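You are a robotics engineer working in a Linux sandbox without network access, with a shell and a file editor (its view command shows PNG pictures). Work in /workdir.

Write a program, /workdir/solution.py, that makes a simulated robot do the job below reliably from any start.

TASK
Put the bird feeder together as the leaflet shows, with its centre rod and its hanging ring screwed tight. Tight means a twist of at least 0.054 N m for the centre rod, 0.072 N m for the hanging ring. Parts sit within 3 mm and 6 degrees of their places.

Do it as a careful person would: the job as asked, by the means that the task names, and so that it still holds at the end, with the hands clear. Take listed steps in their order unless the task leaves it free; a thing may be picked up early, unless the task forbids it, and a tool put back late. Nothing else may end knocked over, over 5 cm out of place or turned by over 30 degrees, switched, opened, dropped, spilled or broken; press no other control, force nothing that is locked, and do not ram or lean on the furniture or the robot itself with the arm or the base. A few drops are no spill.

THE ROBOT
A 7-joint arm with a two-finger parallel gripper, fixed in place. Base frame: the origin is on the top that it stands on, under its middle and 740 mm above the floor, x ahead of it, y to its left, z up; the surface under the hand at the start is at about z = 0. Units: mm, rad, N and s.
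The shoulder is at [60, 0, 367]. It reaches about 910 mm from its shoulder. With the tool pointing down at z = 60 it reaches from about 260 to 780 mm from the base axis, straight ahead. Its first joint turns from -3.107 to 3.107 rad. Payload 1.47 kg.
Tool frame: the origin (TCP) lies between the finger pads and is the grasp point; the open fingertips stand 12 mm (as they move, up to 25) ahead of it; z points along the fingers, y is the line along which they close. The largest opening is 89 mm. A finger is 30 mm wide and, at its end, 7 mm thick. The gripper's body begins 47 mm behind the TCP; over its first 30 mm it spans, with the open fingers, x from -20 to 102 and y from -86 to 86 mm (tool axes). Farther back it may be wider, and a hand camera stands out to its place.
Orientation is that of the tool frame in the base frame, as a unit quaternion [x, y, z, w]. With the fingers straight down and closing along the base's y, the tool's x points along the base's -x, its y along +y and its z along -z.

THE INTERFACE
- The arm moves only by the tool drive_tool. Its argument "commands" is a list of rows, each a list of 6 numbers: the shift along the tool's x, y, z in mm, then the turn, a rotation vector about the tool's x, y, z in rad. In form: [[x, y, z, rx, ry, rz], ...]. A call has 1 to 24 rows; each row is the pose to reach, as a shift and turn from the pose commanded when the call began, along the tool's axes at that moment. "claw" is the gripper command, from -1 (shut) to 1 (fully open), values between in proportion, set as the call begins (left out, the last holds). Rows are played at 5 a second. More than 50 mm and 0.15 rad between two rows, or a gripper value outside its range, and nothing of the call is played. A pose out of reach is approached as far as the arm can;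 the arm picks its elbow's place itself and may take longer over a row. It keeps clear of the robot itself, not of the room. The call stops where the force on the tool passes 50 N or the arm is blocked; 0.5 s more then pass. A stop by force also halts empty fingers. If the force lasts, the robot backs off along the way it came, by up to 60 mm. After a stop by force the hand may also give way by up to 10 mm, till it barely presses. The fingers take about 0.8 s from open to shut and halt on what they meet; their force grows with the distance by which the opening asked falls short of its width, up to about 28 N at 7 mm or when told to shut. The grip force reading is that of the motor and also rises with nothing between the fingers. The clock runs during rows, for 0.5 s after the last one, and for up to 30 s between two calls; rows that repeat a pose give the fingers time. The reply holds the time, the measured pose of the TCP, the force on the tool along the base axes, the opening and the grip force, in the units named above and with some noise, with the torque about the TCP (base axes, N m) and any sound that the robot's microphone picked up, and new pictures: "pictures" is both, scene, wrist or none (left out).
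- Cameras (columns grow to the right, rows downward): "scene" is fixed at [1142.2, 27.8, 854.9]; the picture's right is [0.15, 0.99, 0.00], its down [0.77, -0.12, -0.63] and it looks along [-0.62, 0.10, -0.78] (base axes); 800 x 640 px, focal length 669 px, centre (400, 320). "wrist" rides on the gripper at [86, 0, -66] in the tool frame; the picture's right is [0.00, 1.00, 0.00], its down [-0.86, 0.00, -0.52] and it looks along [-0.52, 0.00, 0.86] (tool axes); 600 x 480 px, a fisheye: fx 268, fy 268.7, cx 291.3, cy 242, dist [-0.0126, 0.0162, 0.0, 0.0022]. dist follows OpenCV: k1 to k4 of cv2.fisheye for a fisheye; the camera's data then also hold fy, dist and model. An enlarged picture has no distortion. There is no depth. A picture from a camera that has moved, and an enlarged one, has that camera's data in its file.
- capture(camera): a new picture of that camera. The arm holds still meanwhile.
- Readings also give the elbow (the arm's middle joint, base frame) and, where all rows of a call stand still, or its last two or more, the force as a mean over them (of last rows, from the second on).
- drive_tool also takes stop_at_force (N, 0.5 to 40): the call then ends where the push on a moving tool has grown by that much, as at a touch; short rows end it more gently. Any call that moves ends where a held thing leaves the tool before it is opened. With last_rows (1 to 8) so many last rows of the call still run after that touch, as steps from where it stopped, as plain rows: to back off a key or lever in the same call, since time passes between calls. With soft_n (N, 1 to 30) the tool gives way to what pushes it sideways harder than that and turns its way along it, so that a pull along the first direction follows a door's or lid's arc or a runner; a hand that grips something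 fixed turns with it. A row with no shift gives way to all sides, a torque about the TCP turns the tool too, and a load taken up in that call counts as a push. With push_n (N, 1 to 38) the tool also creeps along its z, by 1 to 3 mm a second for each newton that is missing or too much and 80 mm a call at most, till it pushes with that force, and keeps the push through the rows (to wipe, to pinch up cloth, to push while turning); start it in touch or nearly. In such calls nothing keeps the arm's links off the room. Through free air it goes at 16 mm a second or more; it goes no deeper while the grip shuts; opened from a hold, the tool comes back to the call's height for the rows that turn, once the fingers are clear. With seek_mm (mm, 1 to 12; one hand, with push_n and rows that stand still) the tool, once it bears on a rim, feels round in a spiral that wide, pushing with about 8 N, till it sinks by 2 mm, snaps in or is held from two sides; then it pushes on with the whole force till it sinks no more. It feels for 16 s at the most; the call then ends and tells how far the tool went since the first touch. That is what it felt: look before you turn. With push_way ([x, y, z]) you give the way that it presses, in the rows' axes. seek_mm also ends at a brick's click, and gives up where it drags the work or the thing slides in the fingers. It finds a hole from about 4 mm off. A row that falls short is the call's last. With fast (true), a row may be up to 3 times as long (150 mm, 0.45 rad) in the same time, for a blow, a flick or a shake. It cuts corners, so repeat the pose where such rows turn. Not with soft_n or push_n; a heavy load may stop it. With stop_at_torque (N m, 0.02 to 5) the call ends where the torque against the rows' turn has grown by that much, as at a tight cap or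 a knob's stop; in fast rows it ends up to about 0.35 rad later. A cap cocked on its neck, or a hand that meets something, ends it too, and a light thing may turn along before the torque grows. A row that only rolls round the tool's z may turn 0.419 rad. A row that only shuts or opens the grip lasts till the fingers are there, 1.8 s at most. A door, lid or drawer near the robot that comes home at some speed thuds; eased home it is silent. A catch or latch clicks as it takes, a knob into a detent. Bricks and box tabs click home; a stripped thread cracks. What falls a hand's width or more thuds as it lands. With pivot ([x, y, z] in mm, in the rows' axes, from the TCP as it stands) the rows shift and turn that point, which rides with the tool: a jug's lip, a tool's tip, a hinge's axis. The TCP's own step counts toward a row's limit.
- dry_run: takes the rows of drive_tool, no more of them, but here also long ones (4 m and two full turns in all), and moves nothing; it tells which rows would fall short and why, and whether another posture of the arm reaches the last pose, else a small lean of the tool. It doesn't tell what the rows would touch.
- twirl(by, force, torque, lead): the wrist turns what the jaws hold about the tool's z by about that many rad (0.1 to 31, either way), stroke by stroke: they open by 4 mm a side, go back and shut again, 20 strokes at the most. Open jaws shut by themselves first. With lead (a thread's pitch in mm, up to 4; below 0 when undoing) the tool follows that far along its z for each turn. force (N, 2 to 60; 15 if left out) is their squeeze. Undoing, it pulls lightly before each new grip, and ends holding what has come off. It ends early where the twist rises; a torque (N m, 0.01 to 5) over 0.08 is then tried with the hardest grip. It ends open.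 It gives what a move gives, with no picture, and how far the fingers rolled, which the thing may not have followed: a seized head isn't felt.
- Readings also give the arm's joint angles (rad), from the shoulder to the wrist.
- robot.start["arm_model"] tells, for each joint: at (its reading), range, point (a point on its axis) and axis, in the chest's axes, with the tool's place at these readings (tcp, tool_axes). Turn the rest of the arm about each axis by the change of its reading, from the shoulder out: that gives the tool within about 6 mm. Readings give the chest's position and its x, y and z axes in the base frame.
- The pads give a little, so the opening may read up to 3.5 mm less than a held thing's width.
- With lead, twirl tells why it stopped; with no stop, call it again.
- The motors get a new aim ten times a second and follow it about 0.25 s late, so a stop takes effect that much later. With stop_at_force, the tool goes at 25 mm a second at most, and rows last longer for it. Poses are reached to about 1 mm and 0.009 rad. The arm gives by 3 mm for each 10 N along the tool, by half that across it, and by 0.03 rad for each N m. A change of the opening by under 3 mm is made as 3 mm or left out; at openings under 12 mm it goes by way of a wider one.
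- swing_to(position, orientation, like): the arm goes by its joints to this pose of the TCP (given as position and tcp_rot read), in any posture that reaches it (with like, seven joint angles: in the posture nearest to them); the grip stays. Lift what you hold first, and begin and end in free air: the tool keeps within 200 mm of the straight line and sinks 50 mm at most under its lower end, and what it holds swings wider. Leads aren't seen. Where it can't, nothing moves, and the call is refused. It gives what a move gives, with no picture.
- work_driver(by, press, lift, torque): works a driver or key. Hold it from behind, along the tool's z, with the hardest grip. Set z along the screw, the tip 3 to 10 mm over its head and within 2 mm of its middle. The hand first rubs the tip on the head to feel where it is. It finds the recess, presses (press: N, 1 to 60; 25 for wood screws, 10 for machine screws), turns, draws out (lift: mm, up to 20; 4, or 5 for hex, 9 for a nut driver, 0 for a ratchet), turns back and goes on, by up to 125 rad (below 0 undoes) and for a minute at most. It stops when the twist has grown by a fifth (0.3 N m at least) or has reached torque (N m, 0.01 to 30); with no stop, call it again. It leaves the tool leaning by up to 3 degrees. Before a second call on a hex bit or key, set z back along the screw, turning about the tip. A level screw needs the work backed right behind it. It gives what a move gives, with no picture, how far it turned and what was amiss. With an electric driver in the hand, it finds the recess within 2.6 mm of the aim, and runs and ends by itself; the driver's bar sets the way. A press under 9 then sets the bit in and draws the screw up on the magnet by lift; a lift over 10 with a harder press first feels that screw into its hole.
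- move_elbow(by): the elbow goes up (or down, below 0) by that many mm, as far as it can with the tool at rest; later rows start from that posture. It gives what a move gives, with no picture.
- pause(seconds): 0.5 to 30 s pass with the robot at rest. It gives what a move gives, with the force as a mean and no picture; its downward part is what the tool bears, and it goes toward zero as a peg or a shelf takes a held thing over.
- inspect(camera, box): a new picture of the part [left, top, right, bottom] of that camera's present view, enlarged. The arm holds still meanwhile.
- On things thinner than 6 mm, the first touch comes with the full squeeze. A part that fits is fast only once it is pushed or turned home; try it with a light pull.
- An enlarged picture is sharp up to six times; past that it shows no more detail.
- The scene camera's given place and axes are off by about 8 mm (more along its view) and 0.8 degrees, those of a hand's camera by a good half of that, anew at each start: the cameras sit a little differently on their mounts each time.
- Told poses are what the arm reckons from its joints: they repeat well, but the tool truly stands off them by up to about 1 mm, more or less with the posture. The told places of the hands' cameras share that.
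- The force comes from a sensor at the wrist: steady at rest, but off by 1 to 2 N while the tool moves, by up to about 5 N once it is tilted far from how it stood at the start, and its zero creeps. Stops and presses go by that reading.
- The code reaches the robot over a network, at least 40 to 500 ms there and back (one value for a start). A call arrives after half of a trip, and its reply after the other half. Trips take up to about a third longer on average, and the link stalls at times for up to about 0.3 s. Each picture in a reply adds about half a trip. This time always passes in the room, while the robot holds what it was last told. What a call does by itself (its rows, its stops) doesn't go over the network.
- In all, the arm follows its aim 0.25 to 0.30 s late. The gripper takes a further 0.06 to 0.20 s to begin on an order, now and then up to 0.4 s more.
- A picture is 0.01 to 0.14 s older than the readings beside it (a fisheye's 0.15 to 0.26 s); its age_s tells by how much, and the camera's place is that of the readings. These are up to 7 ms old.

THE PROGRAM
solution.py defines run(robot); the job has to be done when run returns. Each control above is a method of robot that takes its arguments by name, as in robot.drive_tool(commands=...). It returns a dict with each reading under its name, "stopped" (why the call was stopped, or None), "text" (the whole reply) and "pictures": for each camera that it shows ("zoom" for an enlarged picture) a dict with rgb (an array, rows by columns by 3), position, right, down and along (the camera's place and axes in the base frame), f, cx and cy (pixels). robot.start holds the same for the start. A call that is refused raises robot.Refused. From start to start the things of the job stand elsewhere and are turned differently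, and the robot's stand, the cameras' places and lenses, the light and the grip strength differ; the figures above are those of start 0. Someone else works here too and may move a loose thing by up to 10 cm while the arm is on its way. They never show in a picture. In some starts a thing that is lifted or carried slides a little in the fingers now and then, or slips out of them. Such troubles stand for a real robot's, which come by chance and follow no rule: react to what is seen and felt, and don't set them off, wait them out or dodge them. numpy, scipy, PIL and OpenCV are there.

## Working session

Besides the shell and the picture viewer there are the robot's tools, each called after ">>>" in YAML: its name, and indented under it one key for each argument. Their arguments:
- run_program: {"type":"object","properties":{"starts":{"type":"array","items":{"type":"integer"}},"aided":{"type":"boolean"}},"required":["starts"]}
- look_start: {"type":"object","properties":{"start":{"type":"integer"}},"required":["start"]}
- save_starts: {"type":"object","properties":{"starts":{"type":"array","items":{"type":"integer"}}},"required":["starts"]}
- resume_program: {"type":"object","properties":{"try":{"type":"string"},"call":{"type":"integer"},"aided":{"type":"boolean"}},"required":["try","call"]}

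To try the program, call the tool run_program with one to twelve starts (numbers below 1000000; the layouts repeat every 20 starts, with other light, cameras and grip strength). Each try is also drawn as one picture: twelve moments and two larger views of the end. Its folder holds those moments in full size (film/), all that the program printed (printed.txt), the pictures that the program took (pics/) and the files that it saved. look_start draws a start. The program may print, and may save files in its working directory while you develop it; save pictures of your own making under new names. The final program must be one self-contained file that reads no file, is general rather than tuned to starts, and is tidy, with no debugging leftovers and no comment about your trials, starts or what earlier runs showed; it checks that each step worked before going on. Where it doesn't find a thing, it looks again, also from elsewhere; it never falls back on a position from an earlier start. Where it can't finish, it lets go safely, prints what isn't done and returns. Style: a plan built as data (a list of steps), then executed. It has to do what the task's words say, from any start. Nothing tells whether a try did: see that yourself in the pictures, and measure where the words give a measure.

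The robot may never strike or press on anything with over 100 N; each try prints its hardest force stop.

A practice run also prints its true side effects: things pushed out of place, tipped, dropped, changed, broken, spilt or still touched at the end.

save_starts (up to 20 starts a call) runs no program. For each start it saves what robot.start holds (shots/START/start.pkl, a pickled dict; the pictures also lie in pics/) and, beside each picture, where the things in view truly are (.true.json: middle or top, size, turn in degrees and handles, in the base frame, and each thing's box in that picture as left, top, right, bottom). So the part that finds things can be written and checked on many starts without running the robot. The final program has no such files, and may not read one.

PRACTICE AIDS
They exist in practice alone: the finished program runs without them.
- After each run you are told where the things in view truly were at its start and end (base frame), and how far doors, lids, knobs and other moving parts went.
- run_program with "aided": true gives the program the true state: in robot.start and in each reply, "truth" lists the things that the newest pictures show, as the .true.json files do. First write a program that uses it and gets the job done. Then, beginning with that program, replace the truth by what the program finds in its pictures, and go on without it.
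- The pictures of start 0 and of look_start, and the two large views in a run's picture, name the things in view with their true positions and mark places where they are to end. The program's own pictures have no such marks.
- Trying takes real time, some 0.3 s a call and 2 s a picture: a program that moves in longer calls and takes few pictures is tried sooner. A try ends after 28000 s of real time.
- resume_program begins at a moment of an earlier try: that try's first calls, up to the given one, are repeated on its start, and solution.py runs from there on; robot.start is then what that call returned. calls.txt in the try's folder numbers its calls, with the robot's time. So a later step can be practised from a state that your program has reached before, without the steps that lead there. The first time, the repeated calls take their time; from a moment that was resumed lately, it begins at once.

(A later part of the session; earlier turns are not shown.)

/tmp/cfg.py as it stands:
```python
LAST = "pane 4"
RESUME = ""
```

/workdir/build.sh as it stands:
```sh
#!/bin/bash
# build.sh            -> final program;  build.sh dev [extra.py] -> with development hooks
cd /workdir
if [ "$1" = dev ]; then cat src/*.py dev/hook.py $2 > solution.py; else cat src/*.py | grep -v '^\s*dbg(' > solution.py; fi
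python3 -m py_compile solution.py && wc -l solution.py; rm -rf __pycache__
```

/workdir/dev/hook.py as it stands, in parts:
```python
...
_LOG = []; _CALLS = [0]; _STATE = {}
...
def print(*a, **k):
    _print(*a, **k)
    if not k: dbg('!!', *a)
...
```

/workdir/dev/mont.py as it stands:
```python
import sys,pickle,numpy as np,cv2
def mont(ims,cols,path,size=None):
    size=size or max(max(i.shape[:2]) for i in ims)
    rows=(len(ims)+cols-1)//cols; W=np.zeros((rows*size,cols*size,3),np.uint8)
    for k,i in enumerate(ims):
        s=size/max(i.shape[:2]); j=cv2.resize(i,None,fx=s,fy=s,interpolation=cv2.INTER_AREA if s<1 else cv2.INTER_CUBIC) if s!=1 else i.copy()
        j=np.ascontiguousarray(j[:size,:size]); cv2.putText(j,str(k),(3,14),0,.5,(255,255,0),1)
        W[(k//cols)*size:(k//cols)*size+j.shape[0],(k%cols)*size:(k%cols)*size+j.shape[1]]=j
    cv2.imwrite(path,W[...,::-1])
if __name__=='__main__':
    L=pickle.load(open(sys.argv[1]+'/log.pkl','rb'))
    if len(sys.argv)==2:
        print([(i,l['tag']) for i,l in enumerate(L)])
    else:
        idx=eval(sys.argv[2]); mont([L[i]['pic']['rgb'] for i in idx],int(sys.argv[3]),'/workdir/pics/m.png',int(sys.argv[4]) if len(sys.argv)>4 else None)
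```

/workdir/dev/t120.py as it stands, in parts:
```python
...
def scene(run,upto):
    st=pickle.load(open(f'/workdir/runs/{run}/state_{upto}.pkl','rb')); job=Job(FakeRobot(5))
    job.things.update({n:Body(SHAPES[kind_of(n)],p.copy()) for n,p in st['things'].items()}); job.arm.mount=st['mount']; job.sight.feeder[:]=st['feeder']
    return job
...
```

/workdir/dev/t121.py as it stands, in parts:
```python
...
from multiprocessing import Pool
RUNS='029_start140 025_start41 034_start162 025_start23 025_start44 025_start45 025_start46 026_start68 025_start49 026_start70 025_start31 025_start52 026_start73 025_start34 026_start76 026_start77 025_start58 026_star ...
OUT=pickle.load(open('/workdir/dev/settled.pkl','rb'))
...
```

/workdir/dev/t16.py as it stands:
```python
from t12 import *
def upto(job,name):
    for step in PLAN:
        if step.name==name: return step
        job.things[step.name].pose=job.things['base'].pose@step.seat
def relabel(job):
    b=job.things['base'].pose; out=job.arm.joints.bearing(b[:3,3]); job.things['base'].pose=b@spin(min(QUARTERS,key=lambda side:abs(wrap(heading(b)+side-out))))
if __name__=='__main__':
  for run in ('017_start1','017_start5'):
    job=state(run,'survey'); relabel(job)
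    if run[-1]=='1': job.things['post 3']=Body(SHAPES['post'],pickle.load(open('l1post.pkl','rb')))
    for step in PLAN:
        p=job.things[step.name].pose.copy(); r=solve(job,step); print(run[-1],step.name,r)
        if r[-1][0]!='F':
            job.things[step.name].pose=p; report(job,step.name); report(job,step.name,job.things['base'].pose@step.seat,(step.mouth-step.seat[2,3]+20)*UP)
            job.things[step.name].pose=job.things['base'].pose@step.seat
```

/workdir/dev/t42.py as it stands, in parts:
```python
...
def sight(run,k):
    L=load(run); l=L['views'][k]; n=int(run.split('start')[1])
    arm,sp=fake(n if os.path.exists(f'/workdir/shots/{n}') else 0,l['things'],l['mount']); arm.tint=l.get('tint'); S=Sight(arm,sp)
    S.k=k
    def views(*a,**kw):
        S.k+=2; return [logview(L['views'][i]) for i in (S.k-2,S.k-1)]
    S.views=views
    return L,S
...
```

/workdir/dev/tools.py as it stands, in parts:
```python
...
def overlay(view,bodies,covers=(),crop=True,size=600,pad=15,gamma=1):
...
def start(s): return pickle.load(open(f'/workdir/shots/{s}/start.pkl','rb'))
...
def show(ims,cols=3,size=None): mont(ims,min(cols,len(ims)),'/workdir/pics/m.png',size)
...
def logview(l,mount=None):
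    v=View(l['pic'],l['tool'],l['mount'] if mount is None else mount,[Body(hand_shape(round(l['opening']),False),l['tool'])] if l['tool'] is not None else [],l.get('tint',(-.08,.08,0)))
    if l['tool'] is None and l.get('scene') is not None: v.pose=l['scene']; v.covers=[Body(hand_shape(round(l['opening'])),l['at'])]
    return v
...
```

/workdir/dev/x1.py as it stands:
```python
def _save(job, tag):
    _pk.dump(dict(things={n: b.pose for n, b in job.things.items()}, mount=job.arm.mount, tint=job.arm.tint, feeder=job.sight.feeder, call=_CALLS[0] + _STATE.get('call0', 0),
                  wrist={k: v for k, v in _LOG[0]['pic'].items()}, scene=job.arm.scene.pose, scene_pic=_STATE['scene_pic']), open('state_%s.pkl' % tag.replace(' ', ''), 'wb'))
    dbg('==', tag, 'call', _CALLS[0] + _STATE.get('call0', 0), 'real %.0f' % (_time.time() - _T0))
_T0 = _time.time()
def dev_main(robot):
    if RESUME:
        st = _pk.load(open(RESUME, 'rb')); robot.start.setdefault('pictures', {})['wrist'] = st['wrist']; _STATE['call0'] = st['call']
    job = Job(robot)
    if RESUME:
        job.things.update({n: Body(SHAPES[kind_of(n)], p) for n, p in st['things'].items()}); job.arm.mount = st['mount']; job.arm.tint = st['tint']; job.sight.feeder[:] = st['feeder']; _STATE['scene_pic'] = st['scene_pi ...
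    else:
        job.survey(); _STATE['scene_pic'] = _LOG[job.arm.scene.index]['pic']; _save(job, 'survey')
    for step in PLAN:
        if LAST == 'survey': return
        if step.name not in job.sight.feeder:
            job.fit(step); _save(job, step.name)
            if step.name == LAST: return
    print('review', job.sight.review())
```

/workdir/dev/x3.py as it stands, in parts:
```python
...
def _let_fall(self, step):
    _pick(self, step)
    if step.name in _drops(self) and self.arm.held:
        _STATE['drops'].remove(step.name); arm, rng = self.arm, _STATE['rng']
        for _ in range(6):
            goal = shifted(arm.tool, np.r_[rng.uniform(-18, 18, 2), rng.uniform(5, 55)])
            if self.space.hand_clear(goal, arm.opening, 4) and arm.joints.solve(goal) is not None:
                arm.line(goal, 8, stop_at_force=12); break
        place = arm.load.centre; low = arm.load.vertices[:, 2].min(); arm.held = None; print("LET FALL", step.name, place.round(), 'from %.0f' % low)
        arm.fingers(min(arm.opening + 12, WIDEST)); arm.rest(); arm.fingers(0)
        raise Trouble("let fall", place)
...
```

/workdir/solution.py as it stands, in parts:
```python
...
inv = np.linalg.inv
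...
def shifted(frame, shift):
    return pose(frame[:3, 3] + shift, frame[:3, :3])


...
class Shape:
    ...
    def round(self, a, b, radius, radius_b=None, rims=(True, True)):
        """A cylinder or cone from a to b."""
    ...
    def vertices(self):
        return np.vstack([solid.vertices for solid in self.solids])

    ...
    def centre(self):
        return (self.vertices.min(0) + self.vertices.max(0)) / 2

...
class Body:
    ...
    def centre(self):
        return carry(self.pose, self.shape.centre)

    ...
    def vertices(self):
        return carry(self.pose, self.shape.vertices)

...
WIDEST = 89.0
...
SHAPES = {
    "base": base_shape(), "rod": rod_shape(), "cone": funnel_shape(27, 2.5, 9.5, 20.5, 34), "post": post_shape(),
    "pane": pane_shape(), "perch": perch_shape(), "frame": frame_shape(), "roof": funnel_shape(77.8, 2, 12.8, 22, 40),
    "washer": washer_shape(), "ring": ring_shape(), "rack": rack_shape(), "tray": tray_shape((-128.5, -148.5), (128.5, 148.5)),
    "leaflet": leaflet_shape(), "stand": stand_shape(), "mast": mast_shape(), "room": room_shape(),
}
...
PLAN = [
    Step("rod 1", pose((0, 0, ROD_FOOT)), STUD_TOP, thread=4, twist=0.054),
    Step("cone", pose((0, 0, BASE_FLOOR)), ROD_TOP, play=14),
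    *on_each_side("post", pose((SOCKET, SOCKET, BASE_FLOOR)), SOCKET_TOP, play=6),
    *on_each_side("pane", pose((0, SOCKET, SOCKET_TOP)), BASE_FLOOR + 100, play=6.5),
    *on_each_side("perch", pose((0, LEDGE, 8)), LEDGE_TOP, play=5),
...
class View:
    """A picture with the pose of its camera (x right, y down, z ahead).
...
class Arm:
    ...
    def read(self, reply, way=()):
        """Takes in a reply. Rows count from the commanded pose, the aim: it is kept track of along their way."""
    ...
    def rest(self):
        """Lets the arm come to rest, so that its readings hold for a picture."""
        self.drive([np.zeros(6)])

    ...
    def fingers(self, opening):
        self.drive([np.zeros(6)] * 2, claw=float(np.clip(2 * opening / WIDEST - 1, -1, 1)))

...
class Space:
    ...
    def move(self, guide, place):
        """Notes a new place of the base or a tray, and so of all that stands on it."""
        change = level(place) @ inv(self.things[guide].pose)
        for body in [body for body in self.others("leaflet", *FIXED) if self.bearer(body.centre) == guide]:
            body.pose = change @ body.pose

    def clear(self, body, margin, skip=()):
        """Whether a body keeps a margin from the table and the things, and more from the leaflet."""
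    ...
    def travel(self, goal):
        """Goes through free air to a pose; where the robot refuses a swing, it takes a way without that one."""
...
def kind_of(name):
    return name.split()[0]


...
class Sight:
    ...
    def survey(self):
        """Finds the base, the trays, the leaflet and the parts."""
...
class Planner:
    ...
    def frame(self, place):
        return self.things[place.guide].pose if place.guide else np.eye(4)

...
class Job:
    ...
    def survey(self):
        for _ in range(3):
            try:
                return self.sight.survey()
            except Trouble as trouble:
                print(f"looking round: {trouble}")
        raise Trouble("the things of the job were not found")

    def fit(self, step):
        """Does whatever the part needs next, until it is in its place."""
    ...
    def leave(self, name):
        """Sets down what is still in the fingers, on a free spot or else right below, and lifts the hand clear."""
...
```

```bash
cd /workdir; cat > dev/x6.py <<'EOF'

# practice only: the washer and the ring are let go at set places by the feeder, to try the recoveries
_RESUMES = {'034_start183': 918.9, '034_start193': 1016.2, '034_start162': 974.2, '034_start180': 1080.8}
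_DROPS = {'washer': [(38, 0.3), (58, -0.6), (125, 0.5)], 'ring': [(135, 0.0), (125, 0.9), (120, -0.7), (115, 0.3), (30, 0.0)]}
class _Ready(Exception): pass
_put = Job.put
def _put_or_stop(self, step):
    if _STATE.get('stop') and self.move.place and self.move.place.final: raise _Ready()
    _put(self, step)
Job.put = _put_or_stop
_withdraw = Job.withdraw
def _timed(self):
    if _time.process_time() > _STATE['until']: raise TimeoutError()
    _withdraw(self)
Job.withdraw = _timed
def _fall(job, step, r, angle):
    arm, base = job.arm, job.things['base']
    way = (job.things['tray'].centre - base.centre); a = np.arctan2(way[1], way[0]) + angle
    target = np.r_[base.centre[:2] + r * np.array([np.cos(a), np.sin(a)]), 200 if r > 50 else 203]
    tool = job.planner.frame(job.move.place) @ job.move.seat @ inv(arm.held.pose)
    load = Body(arm.held.shape, tool @ arm.held.pose)
    job.space.travel(shifted(tool, target - (*load.centre[:2], load.vertices[:, 2].min() + 12)))
    place = arm.load.centre; arm.held = None; print("LET FALL", step.name, r, angle, place.round(), 'call', _CALLS[0], 'real %.0f' % (_time.time() - _T0))
    arm.fingers(min(arm.opening + 14, WIDEST)); arm.rest()
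    return place
def dev_main(robot):
    name = min(_RESUMES, key=lambda n: abs(_RESUMES[n] - robot.start['time']))
    st = _pk.load(open(f'/workdir/runs/{name}/state_roof.pkl', 'rb')); robot.start.setdefault('pictures', {})['wrist'] = st['wrist']; _STATE['call0'] = st['call']
    job = Job(robot); print(name)
    job.things.update({n: Body(SHAPES[kind_of(n)], p) for n, p in st['things'].items()}); job.arm.mount = st['mount']; job.arm.tint = st['tint']; job.sight.feeder[:] = st['feeder']; _STATE['scene_pic'] = st['scene_pic']; job.arm.scene = View(st['scene_pic']); job.arm.scene.pose = st['scene']
    _find = job.sight.find
    for step in PLAN[-2:]:
        drops = list(_DROPS[step.name]); job.sight.find = _find
        while True:
            _STATE['stop'] = bool(drops); _STATE['until'] = _time.process_time() + 240
            try:
                job.fit(step); print('FITTED', step.name); break
            except _Ready:
                print('IN HAND', step.name, 'real %.0f' % (_time.time() - _T0)); job.passed.clear()
                clue = [_fall(job, step, *drops.pop(0))]
                job.sight.find = lambda step, place, clue=clue: _find(step, clue.pop() if clue else place)
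            except (Trouble, TimeoutError) as e:
                print('FAILED', step.name, repr(e)); _STATE['until'] = 1e9; job.leave(step.name); break
EOF
printf 'LAST = "end"\nRESUME = ""\n' > /tmp/cfg.py; cp solution.py solution_v14.py; ./build.sh dev "dev/x1.py /tmp/cfg.py dev/x6.py"
```

```text
2495 solution.py
```

>>> resume_program:
  try: "034_start183"
  call: 456

```text
refused: try: one of 041_start1044, 041_start1040, 041_start1023, 041_start1030, 041_start1049, 041_start1051, 041_start1034, 041_start1028, 041_start1025, 041_start1041, 041_start1033, 041_start1026
```

```bash
cd /workdir; python3 - <<'EOF'
s=open('dev/x6.py').read()
a=s.index("    name = min(_RESUMES"); b=s.index("    _find = job.sight.find")
s=s[:a]+'''    _STATE['until'] = 1e9
    if RESUME:
        st = _pk.load(open(RESUME, 'rb')); robot.start.setdefault('pictures', {})['wrist'] = st['wrist']; _STATE['call0'] = st['call']
    job = Job(robot)
    if RESUME:
        job.things.update({n: Body(SHAPES[kind_of(n)], p) for n, p in st['things'].items()}); job.arm.mount = st['mount']; job.arm.tint = st['tint']; job.sight.feeder[:] = st['feeder']; _STATE['scene_pic'] = st['scene_pic']; job.arm.scene = View(st['scene_pic']); job.arm.scene.pose = st['scene']
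    else:
        job.survey(); _STATE['scene_pic'] = _LOG[job.arm.scene.index]['pic']; _save(job, 'survey')
        for step in PLAN[:-2]:
            job.fit(step); _save(job, step.name)
'''+s[b:]
s=s.replace("_RESUMES = {'034_start183': 918.9, '034_start193': 1016.2, '034_start162': 974.2, '034_start180': 1080.8}\n","")
s=s.replace("    for step in PLAN[-2:]:\n","    for step in PLAN[-2:]:\n        if step.name in job.sight.feeder: continue\n").replace("print('FITTED', step.name); break","print('FITTED', step.name); _save(job, step.name); break")
open('dev/x6.py','w').write(s)
EOF
./build.sh dev "dev/x1.py /tmp/cfg.py dev/x6.py"; tail -32 solution.py
```

```text
2501 solution.py
    target = np.r_[base.centre[:2] + r * np.array([np.cos(a), np.sin(a)]), 200 if r > 50 else 203]
    tool = job.planner.frame(job.move.place) @ job.move.seat @ inv(arm.held.pose)
    load = Body(arm.held.shape, tool @ arm.held.pose)
    job.space.travel(shifted(tool, target - (*load.centre[:2], load.vertices[:, 2].min() + 12)))
    place = arm.load.centre; arm.held = None; print("LET FALL", step.name, r, angle, place.round(), 'call', _CALLS[0], 'real %.0f' % (_time.time() - _T0))
    arm.fingers(min(arm.opening + 14, WIDEST)); arm.rest()
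    return place
def dev_main(robot):
    _STATE['until'] = 1e9
    if RESUME:
        st = _pk.load(open(RESUME, 'rb')); robot.start.setdefault('pictures', {})['wrist'] = st['wrist']; _STATE['call0'] = st['call']
    job = Job(robot)
    if RESUME:
        job.things.update({n: Body(SHAPES[kind_of(n)], p) for n, p in st['things'].items()}); job.arm.mount = st['mount']; job.arm.tint = st['tint']; job.sight.feeder[:] = st['feeder']; _STATE['scene_pic'] = st['scene_pic']; job.arm.scene = View(st['scene_pic']); job.arm.scene.pose = st['scene']
    else:
        job.survey(); _STATE['scene_pic'] = _LOG[job.arm.scene.index]['pic']; _save(job, 'survey')
        for step in PLAN[:-2]:
            job.fit(step); _save(job, step.name)
    _find = job.sight.find
    for step in PLAN[-2:]:
        if step.name in job.sight.feeder: continue
        drops = list(_DROPS[step.name]); job.sight.find = _find
        while True:
            _STATE['stop'] = bool(drops); _STATE['until'] = _time.process_time() + 240
            try:
                job.fit(step); print('FITTED', step.name); _save(job, step.name); break
            except _Ready:
                print('IN HAND', step.name, 'real %.0f' % (_time.time() - _T0)); job.passed.clear()
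                clue = [_fall(job, step, *drops.pop(0))]
                job.sight.find = lambda step, place, clue=clue: _find(step, clue.pop() if clue else place)
            except (Trouble, TimeoutError) as e:
                print('FAILED', step.name, repr(e)); _STATE['until'] = 1e9; job.leave(step.name); break
```

```bash
cd /workdir/dev; export OMP_NUM_THREADS=1; cat t7.py | head -40; cat t19.py | head -40; ls ../shots
```

```text
from tools import *
import time
# offline planning of a whole job on nominal places
def nominal(s):
    T=truth(s); arm,sp=fake(s); job=Job(FakeRobot(s)); th=job.things
    g=lambda n:[t for t in T if t['name']==n]
    P=lambda t,z:pose((*t['centre'][:2],z),(0,0,rad(t['yaw'])))
    th['base']=Body(SHAPES['base'],P(g('feeder base')[0],0)); th['rack']=Body(SHAPES['rack'],P(g('grooved post')[0],0)); [th.__setitem__(f'{k} {n}',Body(SHAPES[k],th['rack'].pose@h)) for k,H in HOLDERS.items() for n,h in enumerate(H,1)]
    tr=P(g('copper roof')[0],0)@pose((-41,-61,0)); th['tray']=Body(SHAPES['tray'],tr)
    for kind,p in dict(frame=(-61,-83),roof=(41,61),cone=(71,-88),washer=(-84,19),ring=(-84,101.5)).items(): th[kind]=Body(SHAPES[kind],tr@pose((*p,4)))
    v=View(start(s)['pictures']['scene']); a=heading(th['rack'].pose); b=th['base'].pose; b=b@spin(np.round(wrap(a-heading(b))/(np.pi/2))*np.pi/2)
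    th['leaflet']=search(Body(SHAPES['leaflet'],b@pose((0,200,0))),[v],130,.25,finest=3)
    out=job.arm.joints.bearing(b[:3,3]); th['base'].pose=b@spin(min(QUARTERS,key=lambda side:abs(wrap(heading(b)+side-out))))
    return job
def solve(job,step,quiet=False):
    out=[]
    for _ in range(4):
        t=time.time(); m=job.planner.choose(step)
        if m is None: return out+['NONE %.0fs'%(time.time()-t)]
        job.things[step.name].pose=raised(job.planner.frame(m.place)@m.seat,-m.place.drop)
        out.append('%s/g%d%s'%('F' if m.place.final else m.place.guide or ('lie' if lean(m.seat)>.5 else 'spot'),KINDS[kind_of(step.name)].grips.index(m.grip),'(%.0fs)'%(time.time()-t) if time.time()-t>3 else ''))
        if job.is_home(step): return out
    return out+['LOOP']
if __name__=='__main__':
  for s in eval(sys.argv[1]):
    job=nominal(s); print('start',s,*['%s:%s'%(step.name,'>'.join(solve(job,step))) for step in PLAN],flush=True)
from t16 import *
# Monte-Carlo of displaced parts
run=sys.argv[1]; rng=np.random.default_rng(int(sys.argv[2])); names=sys.argv[3].split(','); N=int(sys.argv[4])
for name in names:
  kind=kind_of(name)
  for tilt in KINDS[kind].tilts:
    out=[]
    for n in range(N):
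        job=state(run,'survey'); relabel(job)
        for k,H in HOLDERS.items():
            for j,h in enumerate(H,1): job.things[f'{k} {j}']=Body(SHAPES[k],job.things['rack'].pose@h)
        home=job.things[name].centre
        for _ in range(3000):
            p=home*(1,1,0)+np.r_[rng.uniform(-120,120,2),0]; b=resting(kind,rad(tilt),rng.uniform(0,6.28),p+job.space.floor_at(p)*UP)
            loc=carry(inv(job.things['rack'].pose),b.vertices)
            if loc[:,1].min()>-80 and job.space.clear(Body(b.shape,raised(b.pose,4)),3.5,[name]): break
        else: out.append('noplace'); continue
        step=upto(job,name); job.things[name]=b; c=b.centre; t=time.time(); r=solve(job,step)
        ok=r[-1][0] not in 'NL'
        out.append(('%d'%len(r) if ok else 'X%s(%.0f,%.0f,%.0f)'%('L'*(r[-1][0]=='L'),c[0],c[1],np.degrees(heading(b.pose))))+('[%.0fs]'%(time.time()-t) if time.time()-t>20 else ''))
    print(run[-1],name,tilt,*out,flush=True)
0
1
100
101
1023
1025
103
104
106
108
109
11
110
111
112
113
114
116
117
118
119
14
2
20
21
22
23
24
25
26
28
29
3
4
41
44
45
48
5
6
8
9
```

```bash
cd /workdir/dev; export OMP_NUM_THREADS=1; (timeout 400 python3 t7.py "[0,2,5,9]" > /tmp/t7a.txt 2>&1 &
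(for r in 025_start41 034_start162 025_start45; do timeout 130 python3 t19.py $r 1 "rod 1,post 1,pane 1,perch 1,cone" 4; done > /tmp/t19a.txt 2>&1) ; wait); cat /tmp/t7a.txt /tmp/t19a.txt
```

```text
start 0 rod 1:F/g0 cone:F/g8 post 1:F/g0 post 2:F/g0 post 3:F/g0 post 4:F/g0 pane 1:F/g3 pane 2:F/g3 pane 3:F/g3 pane 4:F/g3 perch 1:F/g6 perch 2:F/g3 perch 3:F/g5 perch 4:F/g6 frame:F/g23 roof:F/g0 washer:F/g1 ring:F/g0
start 2 rod 1:F/g3 cone:F/g8 post 1:F/g0 post 2:F/g0 post 3:F/g0 post 4:F/g1 pane 1:F/g6 pane 2:F/g6 pane 3:F/g6 pane 4:F/g6 perch 1:F/g4 perch 2:F/g5 perch 3:F/g20 perch 4:F/g3 frame:F/g11 roof:F/g4 washer:F/g2 ring:F/g10
start 5 rod 1:F/g3 cone:F/g8 post 1:F/g0 post 2:F/g0 post 3:F/g0 post 4:F/g1 pane 1:base/g6>F/g3 pane 2:F/g6 pane 3:F/g6 pane 4:F/g6 perch 1:F/g4 perch 2:F/g3 perch 3:F/g17 perch 4:F/g4 frame:F/g57 roof:F/g6 washer:F/g4 ring:F/g63
start 9 rod 1:F/g3 cone:F/g8 post 1:F/g0 post 2:F/g0 post 3:F/g0 post 4:F/g1 pane 1:base/g8>F/g3 pane 2:F/g6 pane 3:F/g6 pane 4:F/g6 perch 1:F/g4 perch 2:F/g3 perch 3:F/g17 perch 4:F/g4 frame:F/g57 roof:F/g6 washer:F/g4 ring:F/g63
1 rod 1 0 1 1 1 1
1 rod 1 90 1 2 1 1
1 post 1 0 1 1 1 1
1 post 1 90 1 X(585,163,-96) X(527,326,-133) 1
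1 pane 1 0 1 1 1 1
1 pane 1 90 X(245,437,1) 2 2 2
1 perch 1 0 1 1 1 1
1 perch 1 85 1 2 1 X(320,194,-137)
1 cone 0 1 1 1 1
1 cone 119 2 3 3 3
2 rod 1 0 X(878,-429,152) 1 1 1
2 rod 1 90 X(857,-294,170) X(889,-446,92) X(883,-318,-75) X(857,-328,-143)
2 post 1 0 1 1 1 1
2 post 1 90 X(660,-280,8) 1 1 1
2 pane 1 0 X(846,-281,42) 1 1 X(856,-321,-59)
2 pane 1 90 X(851,-236,-8) X(861,-333,108) X(859,-255,-61) X(862,-201,30)
2 perch 1 0 1 1 1 1
2 perch 1 85 3 1 3 3
2 cone 0 1 1 1 1
2 cone 119 3 3 2 3
5 rod 1 0 1 1 1 X(927,325,-165)
5 rod 1 90 X(903,361,170) X(895,363,-122) X(930,337,-75) X(842,344,-133)
5 post 1 0 1 1 1 1
5 post 1 90 1 2 1 1
5 pane 1 0 X(781,412,126) X(858,295,-59) X(853,340,-150) 1
5 pane 1 90 X(821,406,-121) X(853,380,-8) X(846,390,80) X(839,402,-35)
5 perch 1 0 1 1 1 1
5 perch 1 85 2 3 3 3
5 cone 0 1 1 1 1
5 cone 119 2 2 3 2
```

```bash
cd /workdir; tail -3 solution.py | cut -c1-120; pgrep -af "python3 t" | head
```

```text
                job.sight.find = lambda step, place, clue=clue: _find(step, clue.pop() if clue else place)
            except (Trouble, TimeoutError) as e:
                print('FAILED', step.name, repr(e)); _STATE['until'] = 1e9; job.leave(step.name); break
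```

>>> run_program:
  starts: [1033,1026]

```text
start 1033: the program ran to its end; ended at 1829 s after 722 calls; force stops 0; side effects: none; picture: runs/042_start1033/film.png
truly, at the start (base frame, mm): feeder base middle [412.0, 70.0, 13.0], turned 43.0 degrees; seed cone middle [383.0, -154.0, 21.0], turned 48.0 degrees; grooved post middle [682.0, 133.0, 54.0], turned 48.0 degrees; clear pane middle [636.0, 401.0, 44.0], turned 48.0 degrees; perch middle [543.0, 299.0, 25.0], turned 48.0 degrees; grooved post middle [715.0, 168.0, 54.0], turned 48.0 degrees; clear pane middle [671.0, 370.0, 44.0], turned 48.0 degrees; perch middle [578.0, 268.0, 25.0], turned 48.0 degrees; grooved post middle [747.0, 203.0, 54.0], turned 48.0 degrees; clear pane middle [706.0, 338.0, 44.0], turned 48.0 degrees; perch middle [613.0, 236.0, 25.0], turned 48.0 degrees; grooved post middle [779.0, 239.0, 54.0], turned 48.0 degrees; clear pane middle [741.0, 307.0, 44.0], turned 48.0 degrees; perch middle [527.0, 321.0, 25.0], turned 47.0 degrees; top frame middle [290.0, -248.0, 16.0], turned 48.0 degrees; copper roof middle [252.0, -75.0, 24.0], turned 48.0 degrees
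truly, at the end (base frame, mm): feeder base middle [412.0, 70.0, 13.0], turned 43.0 degrees; perch middle [472.0, 127.0, 29.0], turned -47.0 degrees; grooved post middle [410.0, 13.0, 58.0], turned 43.0 degrees; perch middle [351.0, 13.0, 29.0], turned -47.0 degrees; clear pane middle [439.0, 41.0, 66.0], turned 43.0 degrees; perch middle [468.0, 9.0, 29.0], turned 43.0 degrees; grooved post middle [468.0, 68.0, 58.0], turned 134.0 degrees; copper roof middle [412.0, 70.0, 136.0], turned 81.0 degrees; rain washer middle [412.0, 70.0, 159.0], turned -87.0 degrees; centre rod middle [412.0, 70.0, 94.0], turned 119.0 degrees; hanging ring middle [512.0, -58.0, 22.0], turned 170.0 degrees; roof tray middle [269.0, -145.0, 6.0], turned 48.0 degrees
IN HAND washer real 1706
LET FALL washer 38 0.3 [400.  34. 194.] call 498 real 1709
IN HAND washer real 1804
LET FALL washer 58 -0.6 [357.  48. 192.] call 525 real 1810
IN HAND washer real 1894
LET FALL washer 125 0.5 [401. -55. 191.] call 551 real 1896
washer: the part is not where it was seen
FITTED washer
IN HAND ring real 2346
LET FALL ring 135 0.0 [338. -43. 210.] call 650 real 2348
ring: none of the ways that were tried led there
ring: the part does not show in the fingers
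ring: the part does not show in the fingers
ring: the part does not show in the fingers
ring: the part does not show in the fingers
ring: the part does not show in the fingers
ring: there is no room to set the part down
ring: there is no room to set the part down
ring: there is no room to set the part down
ring: there is no room to set the part down
ring: there is no room to set the part down
ring: there is no room to set the part down
ring: there is no room to set the part down
ring: there is no room to set the part down
ring: there is no room to set the part down
ring: there is no room to set the part down
ring: there is no room to set the part down
ring: there is no room to set the part down
ring: there is no room to set the part down
ring: there is no room to set the part down
ring: there is no room to set the part down
ring: there is no room to set the part down
FAILED ring Trouble('the ring could not be fitted')
calls 710 pictures 191 real 2749 s cpu 631 s MB 452

start 1026: the program ran to its end; ended at 2023 s after 779 calls; force stops 0; side effects: bf ring on the floor; picture: runs/042_start1026/film.png
truly, at the start (base frame, mm): feeder base middle [594.0, 37.0, 13.0], turned 132.0 degrees; seed cone middle [786.0, -44.0, 21.0], turned 135.0 degrees; grooved post middle [488.0, 245.0, 54.0], turned 131.0 degrees; clear pane middle [215.0, 232.0, 44.0], turned 131.0 degrees; perch middle [305.0, 128.0, 25.0], turned 131.0 degrees; grooved post middle [457.0, 281.0, 54.0], turned 131.0 degrees; clear pane middle [251.0, 263.0, 44.0], turned 131.0 degrees; perch middle [341.0, 158.0, 25.0], turned 131.0 degrees; grooved post middle [425.0, 318.0, 54.0], turned 131.0 degrees; clear pane middle [287.0, 294.0, 44.0], turned 131.0 degrees; perch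 middle [376.0, 189.0, 25.0], turned 131.0 degrees; grooved post middle [394.0, 354.0, 54.0], turned 131.0 degrees; clear pane middle [322.0, 324.0, 44.0], turned 131.0 degrees; perch middle [412.0, 219.0, 25.0], turned 131.0 degrees; top frame middle [876.0, -141.0, 16.0], turned 135.0 degrees; copper roof middle [701.0, -171.0, 24.0], turned 135.0 degrees
truly, at the end (base frame, mm): feeder base middle [595.0, 36.0, 13.0], turned 129.0 degrees; seed cone middle [595.0, 37.0, 25.0], turned -18.0 degrees; grooved post middle [601.0, 93.0, 58.0], turned 129.0 degrees; clear pane middle [570.0, 68.0, 66.0], turned 39.0 degrees; perch middle [660.0, 88.0, 29.0], turned 129.0 degrees; grooved post middle [589.0, -20.0, 58.0], turned 129.0 degrees; clear pane middle [620.0, 5.0, 66.0], turned 39.0 degrees; perch middle [530.0, -15.0, 29.0], turned -51.0 degrees; grooved post middle [539.0, 43.0, 58.0], turned 129.0 degrees; perch middle [646.0, -28.0, 29.0], turned 39.0 degrees; grooved post middle [651.0, 30.0, 58.0], turned 128.0 degrees; clear pane middle [626.0, 62.0, 66.0], turned -52.0 degrees; perch middle [543.0, 101.0, 29.0], turned -141.0 degrees; top frame middle [595.0, 37.0, 112.0], turned -141.0 degrees; copper roof middle [596.0, 37.0, 136.0], turned 159.0 degrees; rain washer middle [595.0, 36.0, 159.0], turned -112.0 degrees
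pane 1: the part slipped out of the fingers
pane 1: no grip is in reach
pane 2: no grip is in reach
pane 3: no grip is in reach
IN HAND washer real 1791
LET FALL washer 38 0.3 [628.  18. 195.] call 545 real 1794
washer: no grip is in reach
washer: no grip is in reach
IN HAND washer real 2089
LET FALL washer 58 -0.6 [604. -20. 192.] call 614 real 2094
IN HAND washer real 2168
LET FALL washer 125 0.5 [714.  -3. 192.] call 640 real 2172
FITTED washer
IN HAND ring real 2368
LET FALL ring 135 0.0 [687. -62. 210.] call 703 real 2373
ring: the part was not found
ring: the part was not found
ring: the part was not found
FAILED ring TimeoutError()
calls 778 pictures 206 real 2874 s cpu 724 s MB 439
```

```bash
cd /workdir; awk '/LET FALL ring/{f=1} f' runs/042_start1033/dbg.log | cut -c1-220 | head -120
```

```text
#650 p174 !! LET FALL ring 135 0.0 [338. -43. 210.] call 650 real 2348
#658 p176 follow base 0.64 [-0.7   0.06  0.48  0.02]
#658 p176 follow tray 0.92 [0.47 0.25 0.47 0.08]
#658 p176 above ring 0.19 [0.55 0.16 0.15] 0.17 5.1
#658 p176 above ring 0.20 [-0.33  0.07 -0.22] 0.15 10.0
#658 p176 above ring 0.17 [ 0.25  0.17 -0.12] 0.20 10.2
#658 p176 above ring 0.20 [ 0.19 -0.33  0.07] 0.17 3.9
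#658 p176 above ring 0.19 [ 0.35  0.11 -0.15] 0.18 1.8
#658 p176 above ring 0.22 [ 0.33 -0.18 -0.09] 0.21 1.9
#658 p176 above ring 0.13 [ 0.41  0.39 -0.09] 0.17 8.8
#658 p176 above ring 0.14 [ 0.26 -0.25  0.33] 0.20 9.1
#658 p176 above ring 0.18 [ 0.32 -0.05 -0.11] 0.16 1.9
#658 p176 above ring 0.24 [ 0.64 -0.09 -0.17] 0.20 1.9
#658 p176 above ring 0.19 [ 0.31 -0.29  0.01] 0.17 9.9
#658 p176 above ring 0.19 [0.18 0.07 0.26] 0.17 2.2
#658 p176 above ring 0.18 [ 0.12 -0.42 -0.02] 0.19 2.2
#658 p176 above ring 0.17 [ 0.42  0.04 -0.19] 0.17 2.2
#658 p176 above ring 0.16 [ 0.65 -0.31 -0.09] 0.20 3.4
#658 p176 above ring 0.16 [ 0.19 -0.01  0.1 ] 0.20 4.7
#658 p176   loose 0.41 [326.39 -93.66   4.    17.56   0.  ] True
#658 p176   loose 0.54 [322.18 -96.29  -3.36 173.06  11.99] True
#658 p176   loose 0.73 [334.04 -86.63  18.86 -32.65 109.36] True
#658 p176   loose 0.49 [325.71 -83.45  18.95 -15.45 113.09] True
#658 p176   loose 0.58 [ 309.38 -115.75   -3.23  137.45   74.89] True
#658 p176   loose 0.16 [368.21 -10.79  99.42 104.51   7.58] True
#658 p176   loose 0.27 [402.    64.6  124.57 104.32  31.36] True
#658 p176   loose 0.31 [401.65  70.47 124.35  94.85  32.14] True
#658 p176   loose 0.18 [368.91  -9.1  114.3  131.63  16.34] True
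#658 p176   loose 0.32 [402.79  65.71 124.25 102.68  31.7 ] True
#658 p176   loose 0.28 [399.08  74.16 127.37  66.32  38.65] True
#658 p176   loose 0.25 [416.1   74.6  157.56 -91.99 143.86] True
#658 p176   loose 0.00 [411.24  90.05 130.62  -3.72 121.3 ] True
#658 p176   loose 0.00 [392.9   39.95  86.89 -82.64 105.9 ] True
#658 p176   loose 0.20 [425.41  88.41 147.62 -39.47  71.55] True
#658 p176   loose 0.00 [387.5   61.49  99.4   24.49 115.75] True
#658 p176   loose 0.12 [ 416.26   73.77  159.33 -110.74  143.44] True
#658 p176 spot ring 0.73 [334.04 -86.63  18.86 -32.65 109.36]
#667 p179 study ring 0.83 [334.52 -85.92  18.65 -34.32 106.3 ] [ 321.06 -102.08   12.5 ] True
#667 p179 study ring 0.42 [ 310.97 -109.17    8.97  -54.17   73.92] [328.08 -96.9   15.04] True
#667 p179 study ring 0.79 [334.43 -86.26  19.08 -37.65 106.47] [ 320.51 -102.01   12.87] True
#667 p179 study ring 0.40 [318.3  -79.81  20.58  -3.44 107.86] [ 318.14 -100.67   13.86] True
#667 p179 study ring 0.53 [ 309.09 -114.81   -7.08    7.88   34.31] [ 318.48 -106.78   11.02] True
#667 p179 study ring 0.45 [ 312.39 -112.36   11.75  144.16  100.7 ] [325.02 -94.92   7.68] True
#667 p179 study ring 0.78 [334.49 -86.27  19.16 -38.05 106.46] [ 320.51 -101.97   12.95] True
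#667 p179 study ring 0.86 [334.49 -86.13  18.77 -33.13 107.28] [ 320.97 -102.1    12.26] True
#667 p179 study ring 0.83 [334.52 -85.93  18.65 145.61 106.27] [ 321.04 -102.08   12.51] True
#667 p179 study ring 0.83 [334.54 -85.93  18.67 -34.27 106.37] [ 321.06 -102.07   12.49] True
#667 p179 study ring 0.83 [334.57 -85.92  18.68 -33.57 106.46] [ 321.07 -102.03   12.47] True
#667 p179 plan ring None grip 23.8 2.0 [ 326.43  -99.26   39.12 -134.5   132.39]
#671 p180 confirm ring 0.87 [-0.35 -1.58 -0.13  0.64]
#674 p180 gap 23.7 [ 0.2 -0.8  0.2]
#676 p180 swing refused [515.81 -80.47  47.15 106.8  119.9 ] [-0.61  1.07  0.14  1.46  0.54  1.48 -2.66]
#676 p180 swing refused [515.81 -80.47  97.15 106.8  119.9 ] [-0.59  0.94  0.12  1.53  0.57  1.53 -2.64]
#676 p180 swing refused [ 533.54 -138.51   82.04  106.8   119.9 ] [-0.66  1.13  0.13  1.22  0.5   1.67 -2.6 ]
#676 p180 swing refused [515.81 -80.47 157.15 106.8  119.9 ] [-0.59  0.81  0.1   1.57  0.59  1.61 -2.6 ]
#676 p180 swing refused [515.81 -80.47 227.15 106.8  119.9 ] [-0.58  0.68  0.09  1.58  0.61  1.72 -2.54]
#676 p180 swing refused [ 553.81 -204.83  121.92  106.8   119.9 ] [-0.71  1.36  0.14  0.67  0.47  1.98 -2.49]
#676 p180 swing refused [515.81 -80.47 307.15 106.8  119.9 ] [-0.58  0.57  0.07  1.53  0.64  1.86 -2.45]
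#677 p180 !! ring: none of the ways that were tried led there
#677 p180 swing refused [515.81 -80.47  47.15 106.8  119.9 ] [-0.61  1.07  0.14  1.46  0.54  1.48 -2.66]
#677 p180 swing refused [515.81 -80.47  97.15 106.8  119.9 ] [-0.59  0.94  0.12  1.53  0.57  1.53 -2.64]
#677 p180 swing refused [ 533.54 -138.51   82.04  106.8   119.9 ] [-0.66  1.13  0.13  1.22  0.5   1.67 -2.6 ]
#677 p180 swing refused [515.81 -80.47 157.15 106.8  119.9 ] [-0.59  0.81  0.1   1.57  0.59  1.61 -2.6 ]
#677 p180 swing refused [515.81 -80.47 227.15 106.8  119.9 ] [-0.58  0.68  0.09  1.58  0.61  1.72 -2.54]
#682 p182 merits [[62.0, -77.0], [77.0, -74.0], [70.0, -77.0], [52.0, -81.0], [54.0, -75.0], [15.0, -80.0], [10.0, -77.0], [17.0, -84.0], [24.0, -74.0], [-6.0, -84.0], [22.0, -76.0], [18.0, -84.0], [-2.0, -68.0], [5.0, -
#682 p182 merits [[62.0, -77.0], [22.0, -85.0], [70.0, -77.0], [52.0, -81.0], [54.0, -75.0], [15.0, -80.0], [10.0, -77.0], [17.0, -84.0], [24.0, -74.0], [-6.0, -84.0], [22.0, -76.0], [18.0, -84.0], [-2.0, -68.0], [5.0, -
#682 p182 load 0.48 [-0.48  0.97  0.16] [ 2.81 -2.14 -1.72] ['0.88/251', '0.02/224']
#683 p182 !! ring: the part does not show in the fingers
#687 p184 merits [[62.0, -78.0], [77.0, -75.0], [70.0, -76.0], [51.0, -81.0], [53.0, -76.0], [10.0, -81.0], [7.0, -78.0], [14.0, -84.0], [29.0, -74.0], [-12.0, -85.0], [17.0, -75.0], [16.0, -84.0], [-5.0, -68.0], [5.0, -
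#687 p184 merits [[62.0, -78.0], [19.0, -85.0], [70.0, -76.0], [51.0, -81.0], [53.0, -76.0], [10.0, -81.0], [7.0, -78.0], [14.0, -84.0], [29.0, -74.0], [-12.0, -85.0], [17.0, -75.0], [16.0, -84.0], [-5.0, -68.0], [5.0, -
#687 p184 load 0.48 [-0.39  0.87  0.17] [ 2.71 -2.2  -1.7 ] ['0.88/252', '0.03/226']
#688 p184 !! ring: the part does not show in the fingers
#688 p184 replan (False, None)
#692 p186 merits [[61.0, -77.0], [76.0, -75.0], [72.0, -77.0], [50.0, -81.0], [56.0, -74.0], [13.0, -81.0], [12.0, -79.0], [16.0, -84.0], [18.0, -74.0], [-10.0, -84.0], [19.0, -75.0], [22.0, -84.0], [0.0, -71.0], [3.0, -
#692 p186 merits [[61.0, -77.0], [20.0, -85.0], [72.0, -77.0], [50.0, -81.0], [56.0, -74.0], [13.0, -81.0], [12.0, -79.0], [16.0, -84.0], [18.0, -74.0], [-10.0, -84.0], [19.0, -75.0], [22.0, -84.0], [0.0, -71.0], [3.0, -
#692 p186 load 0.48 [-0.4   0.92  0.16] [ 2.69 -2.21 -1.84] ['0.90/250', '0.02/225']
#693 p186 !! ring: the part does not show in the fingers
#697 p188 merits [[64.0, -77.0], [74.0, -75.0], [73.0, -77.0], [51.0, -79.0], [57.0, -75.0], [10.0, -81.0], [9.0, -76.0], [15.0, -85.0], [20.0, -73.0], [-13.0, -85.0], [16.0, -73.0], [18.0, -84.0], [-2.0, -70.0], [3.0, -
#697 p188 merits [[64.0, -77.0], [20.0, -86.0], [73.0, -77.0], [51.0, -79.0], [57.0, -75.0], [10.0, -81.0], [9.0, -76.0], [15.0, -85.0], [20.0, -73.0], [-13.0, -85.0], [16.0, -73.0], [18.0, -84.0], [-2.0, -70.0], [3.0, -
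#697 p188 load 0.49 [-0.46  0.97  0.16] [ 2.87 -2.13 -1.77] ['0.90/251', '0.02/224']
#698 p188 !! ring: the part does not show in the fingers
#702 p190 merits [[66.0, -76.0], [75.0, -76.0], [71.0, -77.0], [50.0, -78.0], [53.0, -79.0], [14.0, -82.0], [6.0, -77.0], [17.0, -85.0], [18.0, -74.0], [-11.0, -83.0], [18.0, -74.0], [23.0, -84.0], [-2.0, -69.0], [2.0, -
#702 p190 merits [[66.0, -76.0], [17.0, -85.0], [71.0, -77.0], [50.0, -78.0], [53.0, -79.0], [14.0, -82.0], [6.0, -77.0], [17.0, -85.0], [18.0, -74.0], [-11.0, -83.0], [18.0, -74.0], [23.0, -84.0], [-2.0, -69.0], [2.0, -
#702 p190 load 0.48 [-0.39  0.91  0.18] [ 2.54 -2.06 -1.85] ['0.90/250', '0.02/225']
#703 p190 !! ring: the part does not show in the fingers
#703 p190 !! ring: there is no room to set the part down
#703 p190 !! ring: there is no room to set the part down
#703 p190 !! ring: there is no room to set the part down
#703 p190 !! ring: there is no room to set the part down
#703 p190 !! ring: there is no room to set the part down
#703 p190 !! ring: there is no room to set the part down
#703 p190 !! ring: there is no room to set the part down
#703 p190 !! ring: there is no room to set the part down
#703 p190 !! ring: there is no room to set the part down
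#703 p190 !! ring: there is no room to set the part down
#703 p190 !! ring: there is no room to set the part down
#703 p190 !! ring: there is no room to set the part down
#703 p190 !! ring: there is no room to set the part down
#703 p190 !! ring: there is no room to set the part down
#703 p190 !! ring: there is no room to set the part down
#703 p190 !! ring: there is no room to set the part down
#703 p190 !! FAILED ring Trouble('the ring could not be fitted')
#710 p190 !! calls 710 pictures 191 real 2749 s cpu 631 s MB 452
```

```bash
cd /workdir; awk '/LET FALL washer 38/{f=1} /FITTED/{f=0} f' runs/042_start1026/dbg.log | grep -v "  loose" | cut -c1-200 | head -150
```

```text
#545 p139 !! LET FALL washer 38 0.3 [628.  18. 195.] call 545 real 1794
#553 p141 follow base 0.73 [ 0.31  0.34 -0.39  0.01]
#553 p141 above washer 0.25 [-0.23 -0.19 -0.08] 0.33 3.0
#553 p141 spot washer 0.82 [629.03  16.01 128.26 -20.7   15.4 ]
#562 p144 study washer 0.85 [628.57  16.22 128.83 -36.82  18.56] [629.44  15.53 132.14] True
#562 p144 study washer 0.85 [628.59  16.21 128.81 170.69  18.36] [629.45  15.52 132.13] True
#562 p144 study washer 0.92 [ 603.22  -47.38   12.58 -142.4    80.98] [600.91 -44.8   13.13] True
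#562 p144 !! washer: no grip is in reach
#568 p146 follow tray 0.79 [-0.76 -0.36  0.15 -0.1 ]
#568 p146 above washer 0.00 [0. 0. 0.] 0.00 2.0
#568 p146 spot washer 0.68 [709.58 -28.29  15.56  48.76 110.54]
#577 p149 study washer 0.40 [696.83 -50.81  13.04  47.5   67.99] [694.55 -48.5   14.35] True
#577 p149 study washer 0.43 [ 690.99  -46.43   13.82 -137.2   112.07] [693.27 -48.74  12.5 ] True
#577 p149 study washer 0.46 [676.64  -2.3   17.71  67.7   89.25] [679.87  -3.63  17.75] True
#577 p149 study washer 0.47 [ 675.91   -3.52   15.33 -102.49  107.9 ] [672.62  -3.    14.25] True
#577 p149 study washer 0.14 [720.51 -30.74   0.   -16.28   0.  ] [720.51 -30.74   3.5 ] True
#577 p149 study washer 0.74 [662.47  -9.22   8.17   5.06  29.28] [664.18  -9.29  11.22] True
#577 p149 study washer 0.31 [ 715.79  -22.69    6.75 -128.64  102.17] [718.28 -25.04   6.01] True
#577 p149 study washer 0.49 [719.62 -33.01   3.37  57.63  67.55] [717.34 -30.71   4.71] True
#577 p149 study washer 0.27 [741.16  -0.74  14.35  46.   100.11] [743.66  -3.11  13.74] True
#577 p149 study washer 0.40 [696.83 -50.81  13.04  47.5   67.99] [694.55 -48.5   14.35] True
#577 p149 study washer 0.47 [723.   -29.77   3.64  56.56  67.54] [720.72 -27.48   4.98] True
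#577 p149 study washer 0.39 [697.06 -50.59  13.16  47.62  67.97] [694.78 -48.28  14.47] True
#577 p149 !! washer: no grip is in reach
#583 p151 follow tray 0.85 [ 0.02  0.33  0.41 -0.03]
#583 p151 above washer 0.00 [0. 0. 0.] 0.00 2.0
#583 p151 spot washer 0.68 [706.4  -29.68  12.92  47.58 110.74]
#589 p153 follow tray 0.90 [-0.56  0.03 -0.27  0.  ]
#589 p153 above washer 0.00 [0. 0. 0.] 0.00 2.0
#589 p153 spot washer 0.68 [706.4  -29.68  12.92  47.58 110.74]
#595 p155 follow base 0.71 [-0.19 -0.05 -0.25 -0.01]
#595 p155 above washer 0.32 [ 0.56 -0.02  0.01] 0.24 1.8
#595 p155 spot washer 0.80 [629.37  15.78 128.58 -13.92   5.33]
#604 p158 study washer 0.86 [627.92  16.77 128.96 -37.73  18.39] [628.77  16.08 132.28] True
#604 p158 study washer 0.84 [629.55  15.86 128.35 158.58  18.5 ] [630.41  15.17 131.67] True
#604 p158 study washer 0.76 [ 628.64  -23.44   18.65 -116.97   76.45] [625.87 -21.47  19.47] True
#604 p158 study washer 0.68 [625.04 -29.22  33.63  46.27  84.31] [627.6  -31.58  33.98] True
#604 p158 study washer 0.50 [630.42 -33.54   8.   -10.85   0.  ] [630.42 -33.54  11.5 ] True
#604 p158 study washer 0.00 [581.69   3.75   8.   -16.28   0.  ] [581.69   3.75  11.5 ] True
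#604 p158 study washer 0.84 [628.65  16.2  128.69 179.7   18.62] [629.53  15.51 132.  ] True
#604 p158 study washer 0.84 [628.66  16.22 128.67   7.38  18.53] [629.53  15.53 131.99] True
#604 p158 study washer 0.85 [627.98  16.87 128.94 -44.02  18.46] [628.84  16.17 132.26] True
#604 p158 study washer 0.86 [627.92  16.77 128.96 -37.73  18.39] [628.77  16.08 132.28] True
#604 p158 study washer 0.84 [628.67  16.21 128.67  -5.69  18.46] [629.53  15.52 131.99] True
#604 p158 study washer 0.85 [628.1   16.97 128.95 -51.18  18.03] [628.92  16.27 132.28] True
#604 p158 plan washer final grip 30.9 0.0 [634.53  11.4  154.6  -53.5  161.61]
#608 p159 confirm washer 0.88 [ 0.52 -0.14 -0.01  1.01]
#611 p159 gap 29.5 [ 1.3  0.9 -0.9]
#612 p159 !! IN HAND washer real 2089
#614 p159 !! LET FALL washer 58 -0.6 [604. -20. 192.] call 614 real 2094
#622 p161 follow base 0.74 [ 0.27  0.44 -0.01 -0.04]
#622 p161 follow tray 0.99 [-0.3   0.61 -0.66  0.06]
#622 p161 above washer 0.30 [-0.44  0.45  0.15] 0.31 1.9
#622 p161 spot washer 0.88 [604.13 -19.52 122.9   -6.08  18.48]
#631 p164 study washer 0.90 [604.21 -19.65 123.4  -28.96  18.64] [604.13 -20.76 126.72] True
#631 p164 study washer 0.90 [604.22 -19.66 123.48 160.91  18.71] [604.14 -20.78 126.8 ] True
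#631 p164 plan washer final grip 30.9 0.0 [603.64 -28.31 149.08  38.54 161.29]
#635 p165 confirm washer 0.89 [-0.44 -0.29 -0.03  0.26]
#638 p165 gap 30.1 [ 0.7  0.5 -0.7]
#639 p165 !! IN HAND washer real 2168
#640 p165 !! LET FALL washer 125 0.5 [714.  -3. 192.] call 640 real 2172
#648 p167 follow base 0.70 [-0.37 -0.1  -0.65  0.14]
#648 p167 follow tray 0.96 [-0.95  2.9  -0.67  0.05]
#648 p167 above washer 0.37 [ 0.02 -0.51 -0.08] 0.41 1.9
#648 p167 spot washer 0.43 [708.81 -15.44  10.66  59.43  82.  ]
#654 p169 follow base 0.75 [-0.04 -0.43 -0.27 -0.01]
#654 p169 above washer 0.30 [ 0.26 -0.08 -0.29] 0.27 1.9
#654 p169 spot washer 0.64 [680.82  40.45 109.67 -83.72  95.05]
#660 p171 follow tray 0.87 [ 1.89 -2.68 -0.34 -0.07]
#660 p171 above washer 0.00 [0. 0. 0.] 0.00 2.0
#660 p171 spot washer 0.72 [719.74 -22.66  10.75   8.13  39.6 ]
#669 p174 study washer 0.90 [719.64 -22.73   8.25  11.12  39.61] [718.05 -21.16  10.95] True
#669 p174 study washer 0.63 [720.03 -22.99   6.47 171.69  22.33] [719.05 -22.1    9.7 ] True
#669 p174 plan washer final grip 30.9 1.7000000000000002 [713.39 -15.69  36.26 -42.24 171.27]
#674 p175 confirm washer 0.97 [ 0.24  0.26 -0.01 -0.42]
#677 p175 gap 30.4 [ 0.6  0.1 -0.3]
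#684 p177 follow base 0.73 [-0.44  0.45 -0.99  0.28]
#685 p178 side view 0.84 [-0.3  -0.09  1.11] [1.54 3.47 1.73]
#685 p178 merits [[16.0, 16.0], [17.0, 17.0], [17.0, 17.0], [-9.0, 4.0], [-4.0, -7.0], [8.0, 2.0], [-2.0, -15.0], [-15.0, 3.0], [-11.0, -25.0], [17.0, 17.0], [16.0, 15.0], [22.0, -5.0], [22.0, -9.0], 
#685 p178 load 0.97 [ 0.21 -0.63  0.07] [-0.22  0.24  0.67] ['0.97/144', '0.64/16']
#688 p178 lower [ 0.05 -0.27  0.2 ] [-1.3 -0.8 -1.6]
#693 p180 follow base 0.70 [ 0.43 -0.04 -1.45  0.16]
#693 p180 above washer 0.97 [-0.36 -0.73  0.04] 0.43 3.1
```

```bash
cd /workdir/dev; cat v.py | head -30; cat > t125.py <<'EOF'
from tools import *
ims=[]
L=load('042_start1033')['views']
for i in (181,182):
    l=L[i]; v=logview(l); b=Body(SHAPES['ring'],l['at']@l['held'][1]); ims.append(overlay(v,[b],crop=False,size=500))
L=load('042_start1026')['views']
for i,p in ((145,None),(146,None),(143,None),(174,None)):
    l=L[i]; v=logview(l); ims.append(overlay(v,[Body(SHAPES['base'],l['things']['base'])],crop=False,size=500))
show(ims,3)
EOF
python3 t125.py
```

```text
from tools import *
# v.py run idx,idx,.. [raw]  : logged pictures with the model (as known when taken) drawn in
L=load(sys.argv[1]); ims=[]; raw=len(sys.argv)>3 and 'r' in sys.argv[3]; nxt=len(sys.argv)>3 and 'n' in sys.argv[3]
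for i in eval('['+sys.argv[2]+']'):
    l=L['views'][i]; v=logview(l); src=L['views'][i+1] if nxt and i+1<len(L['views']) else (dict(things=L['things']) if nxt else l)
    B=[b for n,b in bodies(src).items() if n not in('stand','mast','leaflet','room')]
    if l['held']: B.append(Body(SHAPES[l['held'][0]],l.get('at',l['tool'])@l['held'][1]))
    im=cv2.resize(v.rgb,(600,600*v.size[1]//v.size[0])); im=(255*(im/255.)**.75).astype(np.uint8); k=600/v.size[0]
    if not raw:
        for j,b in enumerate(B):
            P=visible_edges(b,v,[o for o in B if o is not b],5)[0]
            for u in (v.project(P)+.5)*k-.5: cv2.circle(im,tuple((u*16).astype(int).tolist()),12,(255,0,255) if not(l['held'] and b is B[-1]) else (0,255,255),-1,16,4)
    cv2.putText(im,'%d #%d'%(i,l['call']),(5,20),0,.6,(255,255,0),2); ims.append(im)
show(ims,int(sys.argv[4]) if len(sys.argv)>4 else 3)
```

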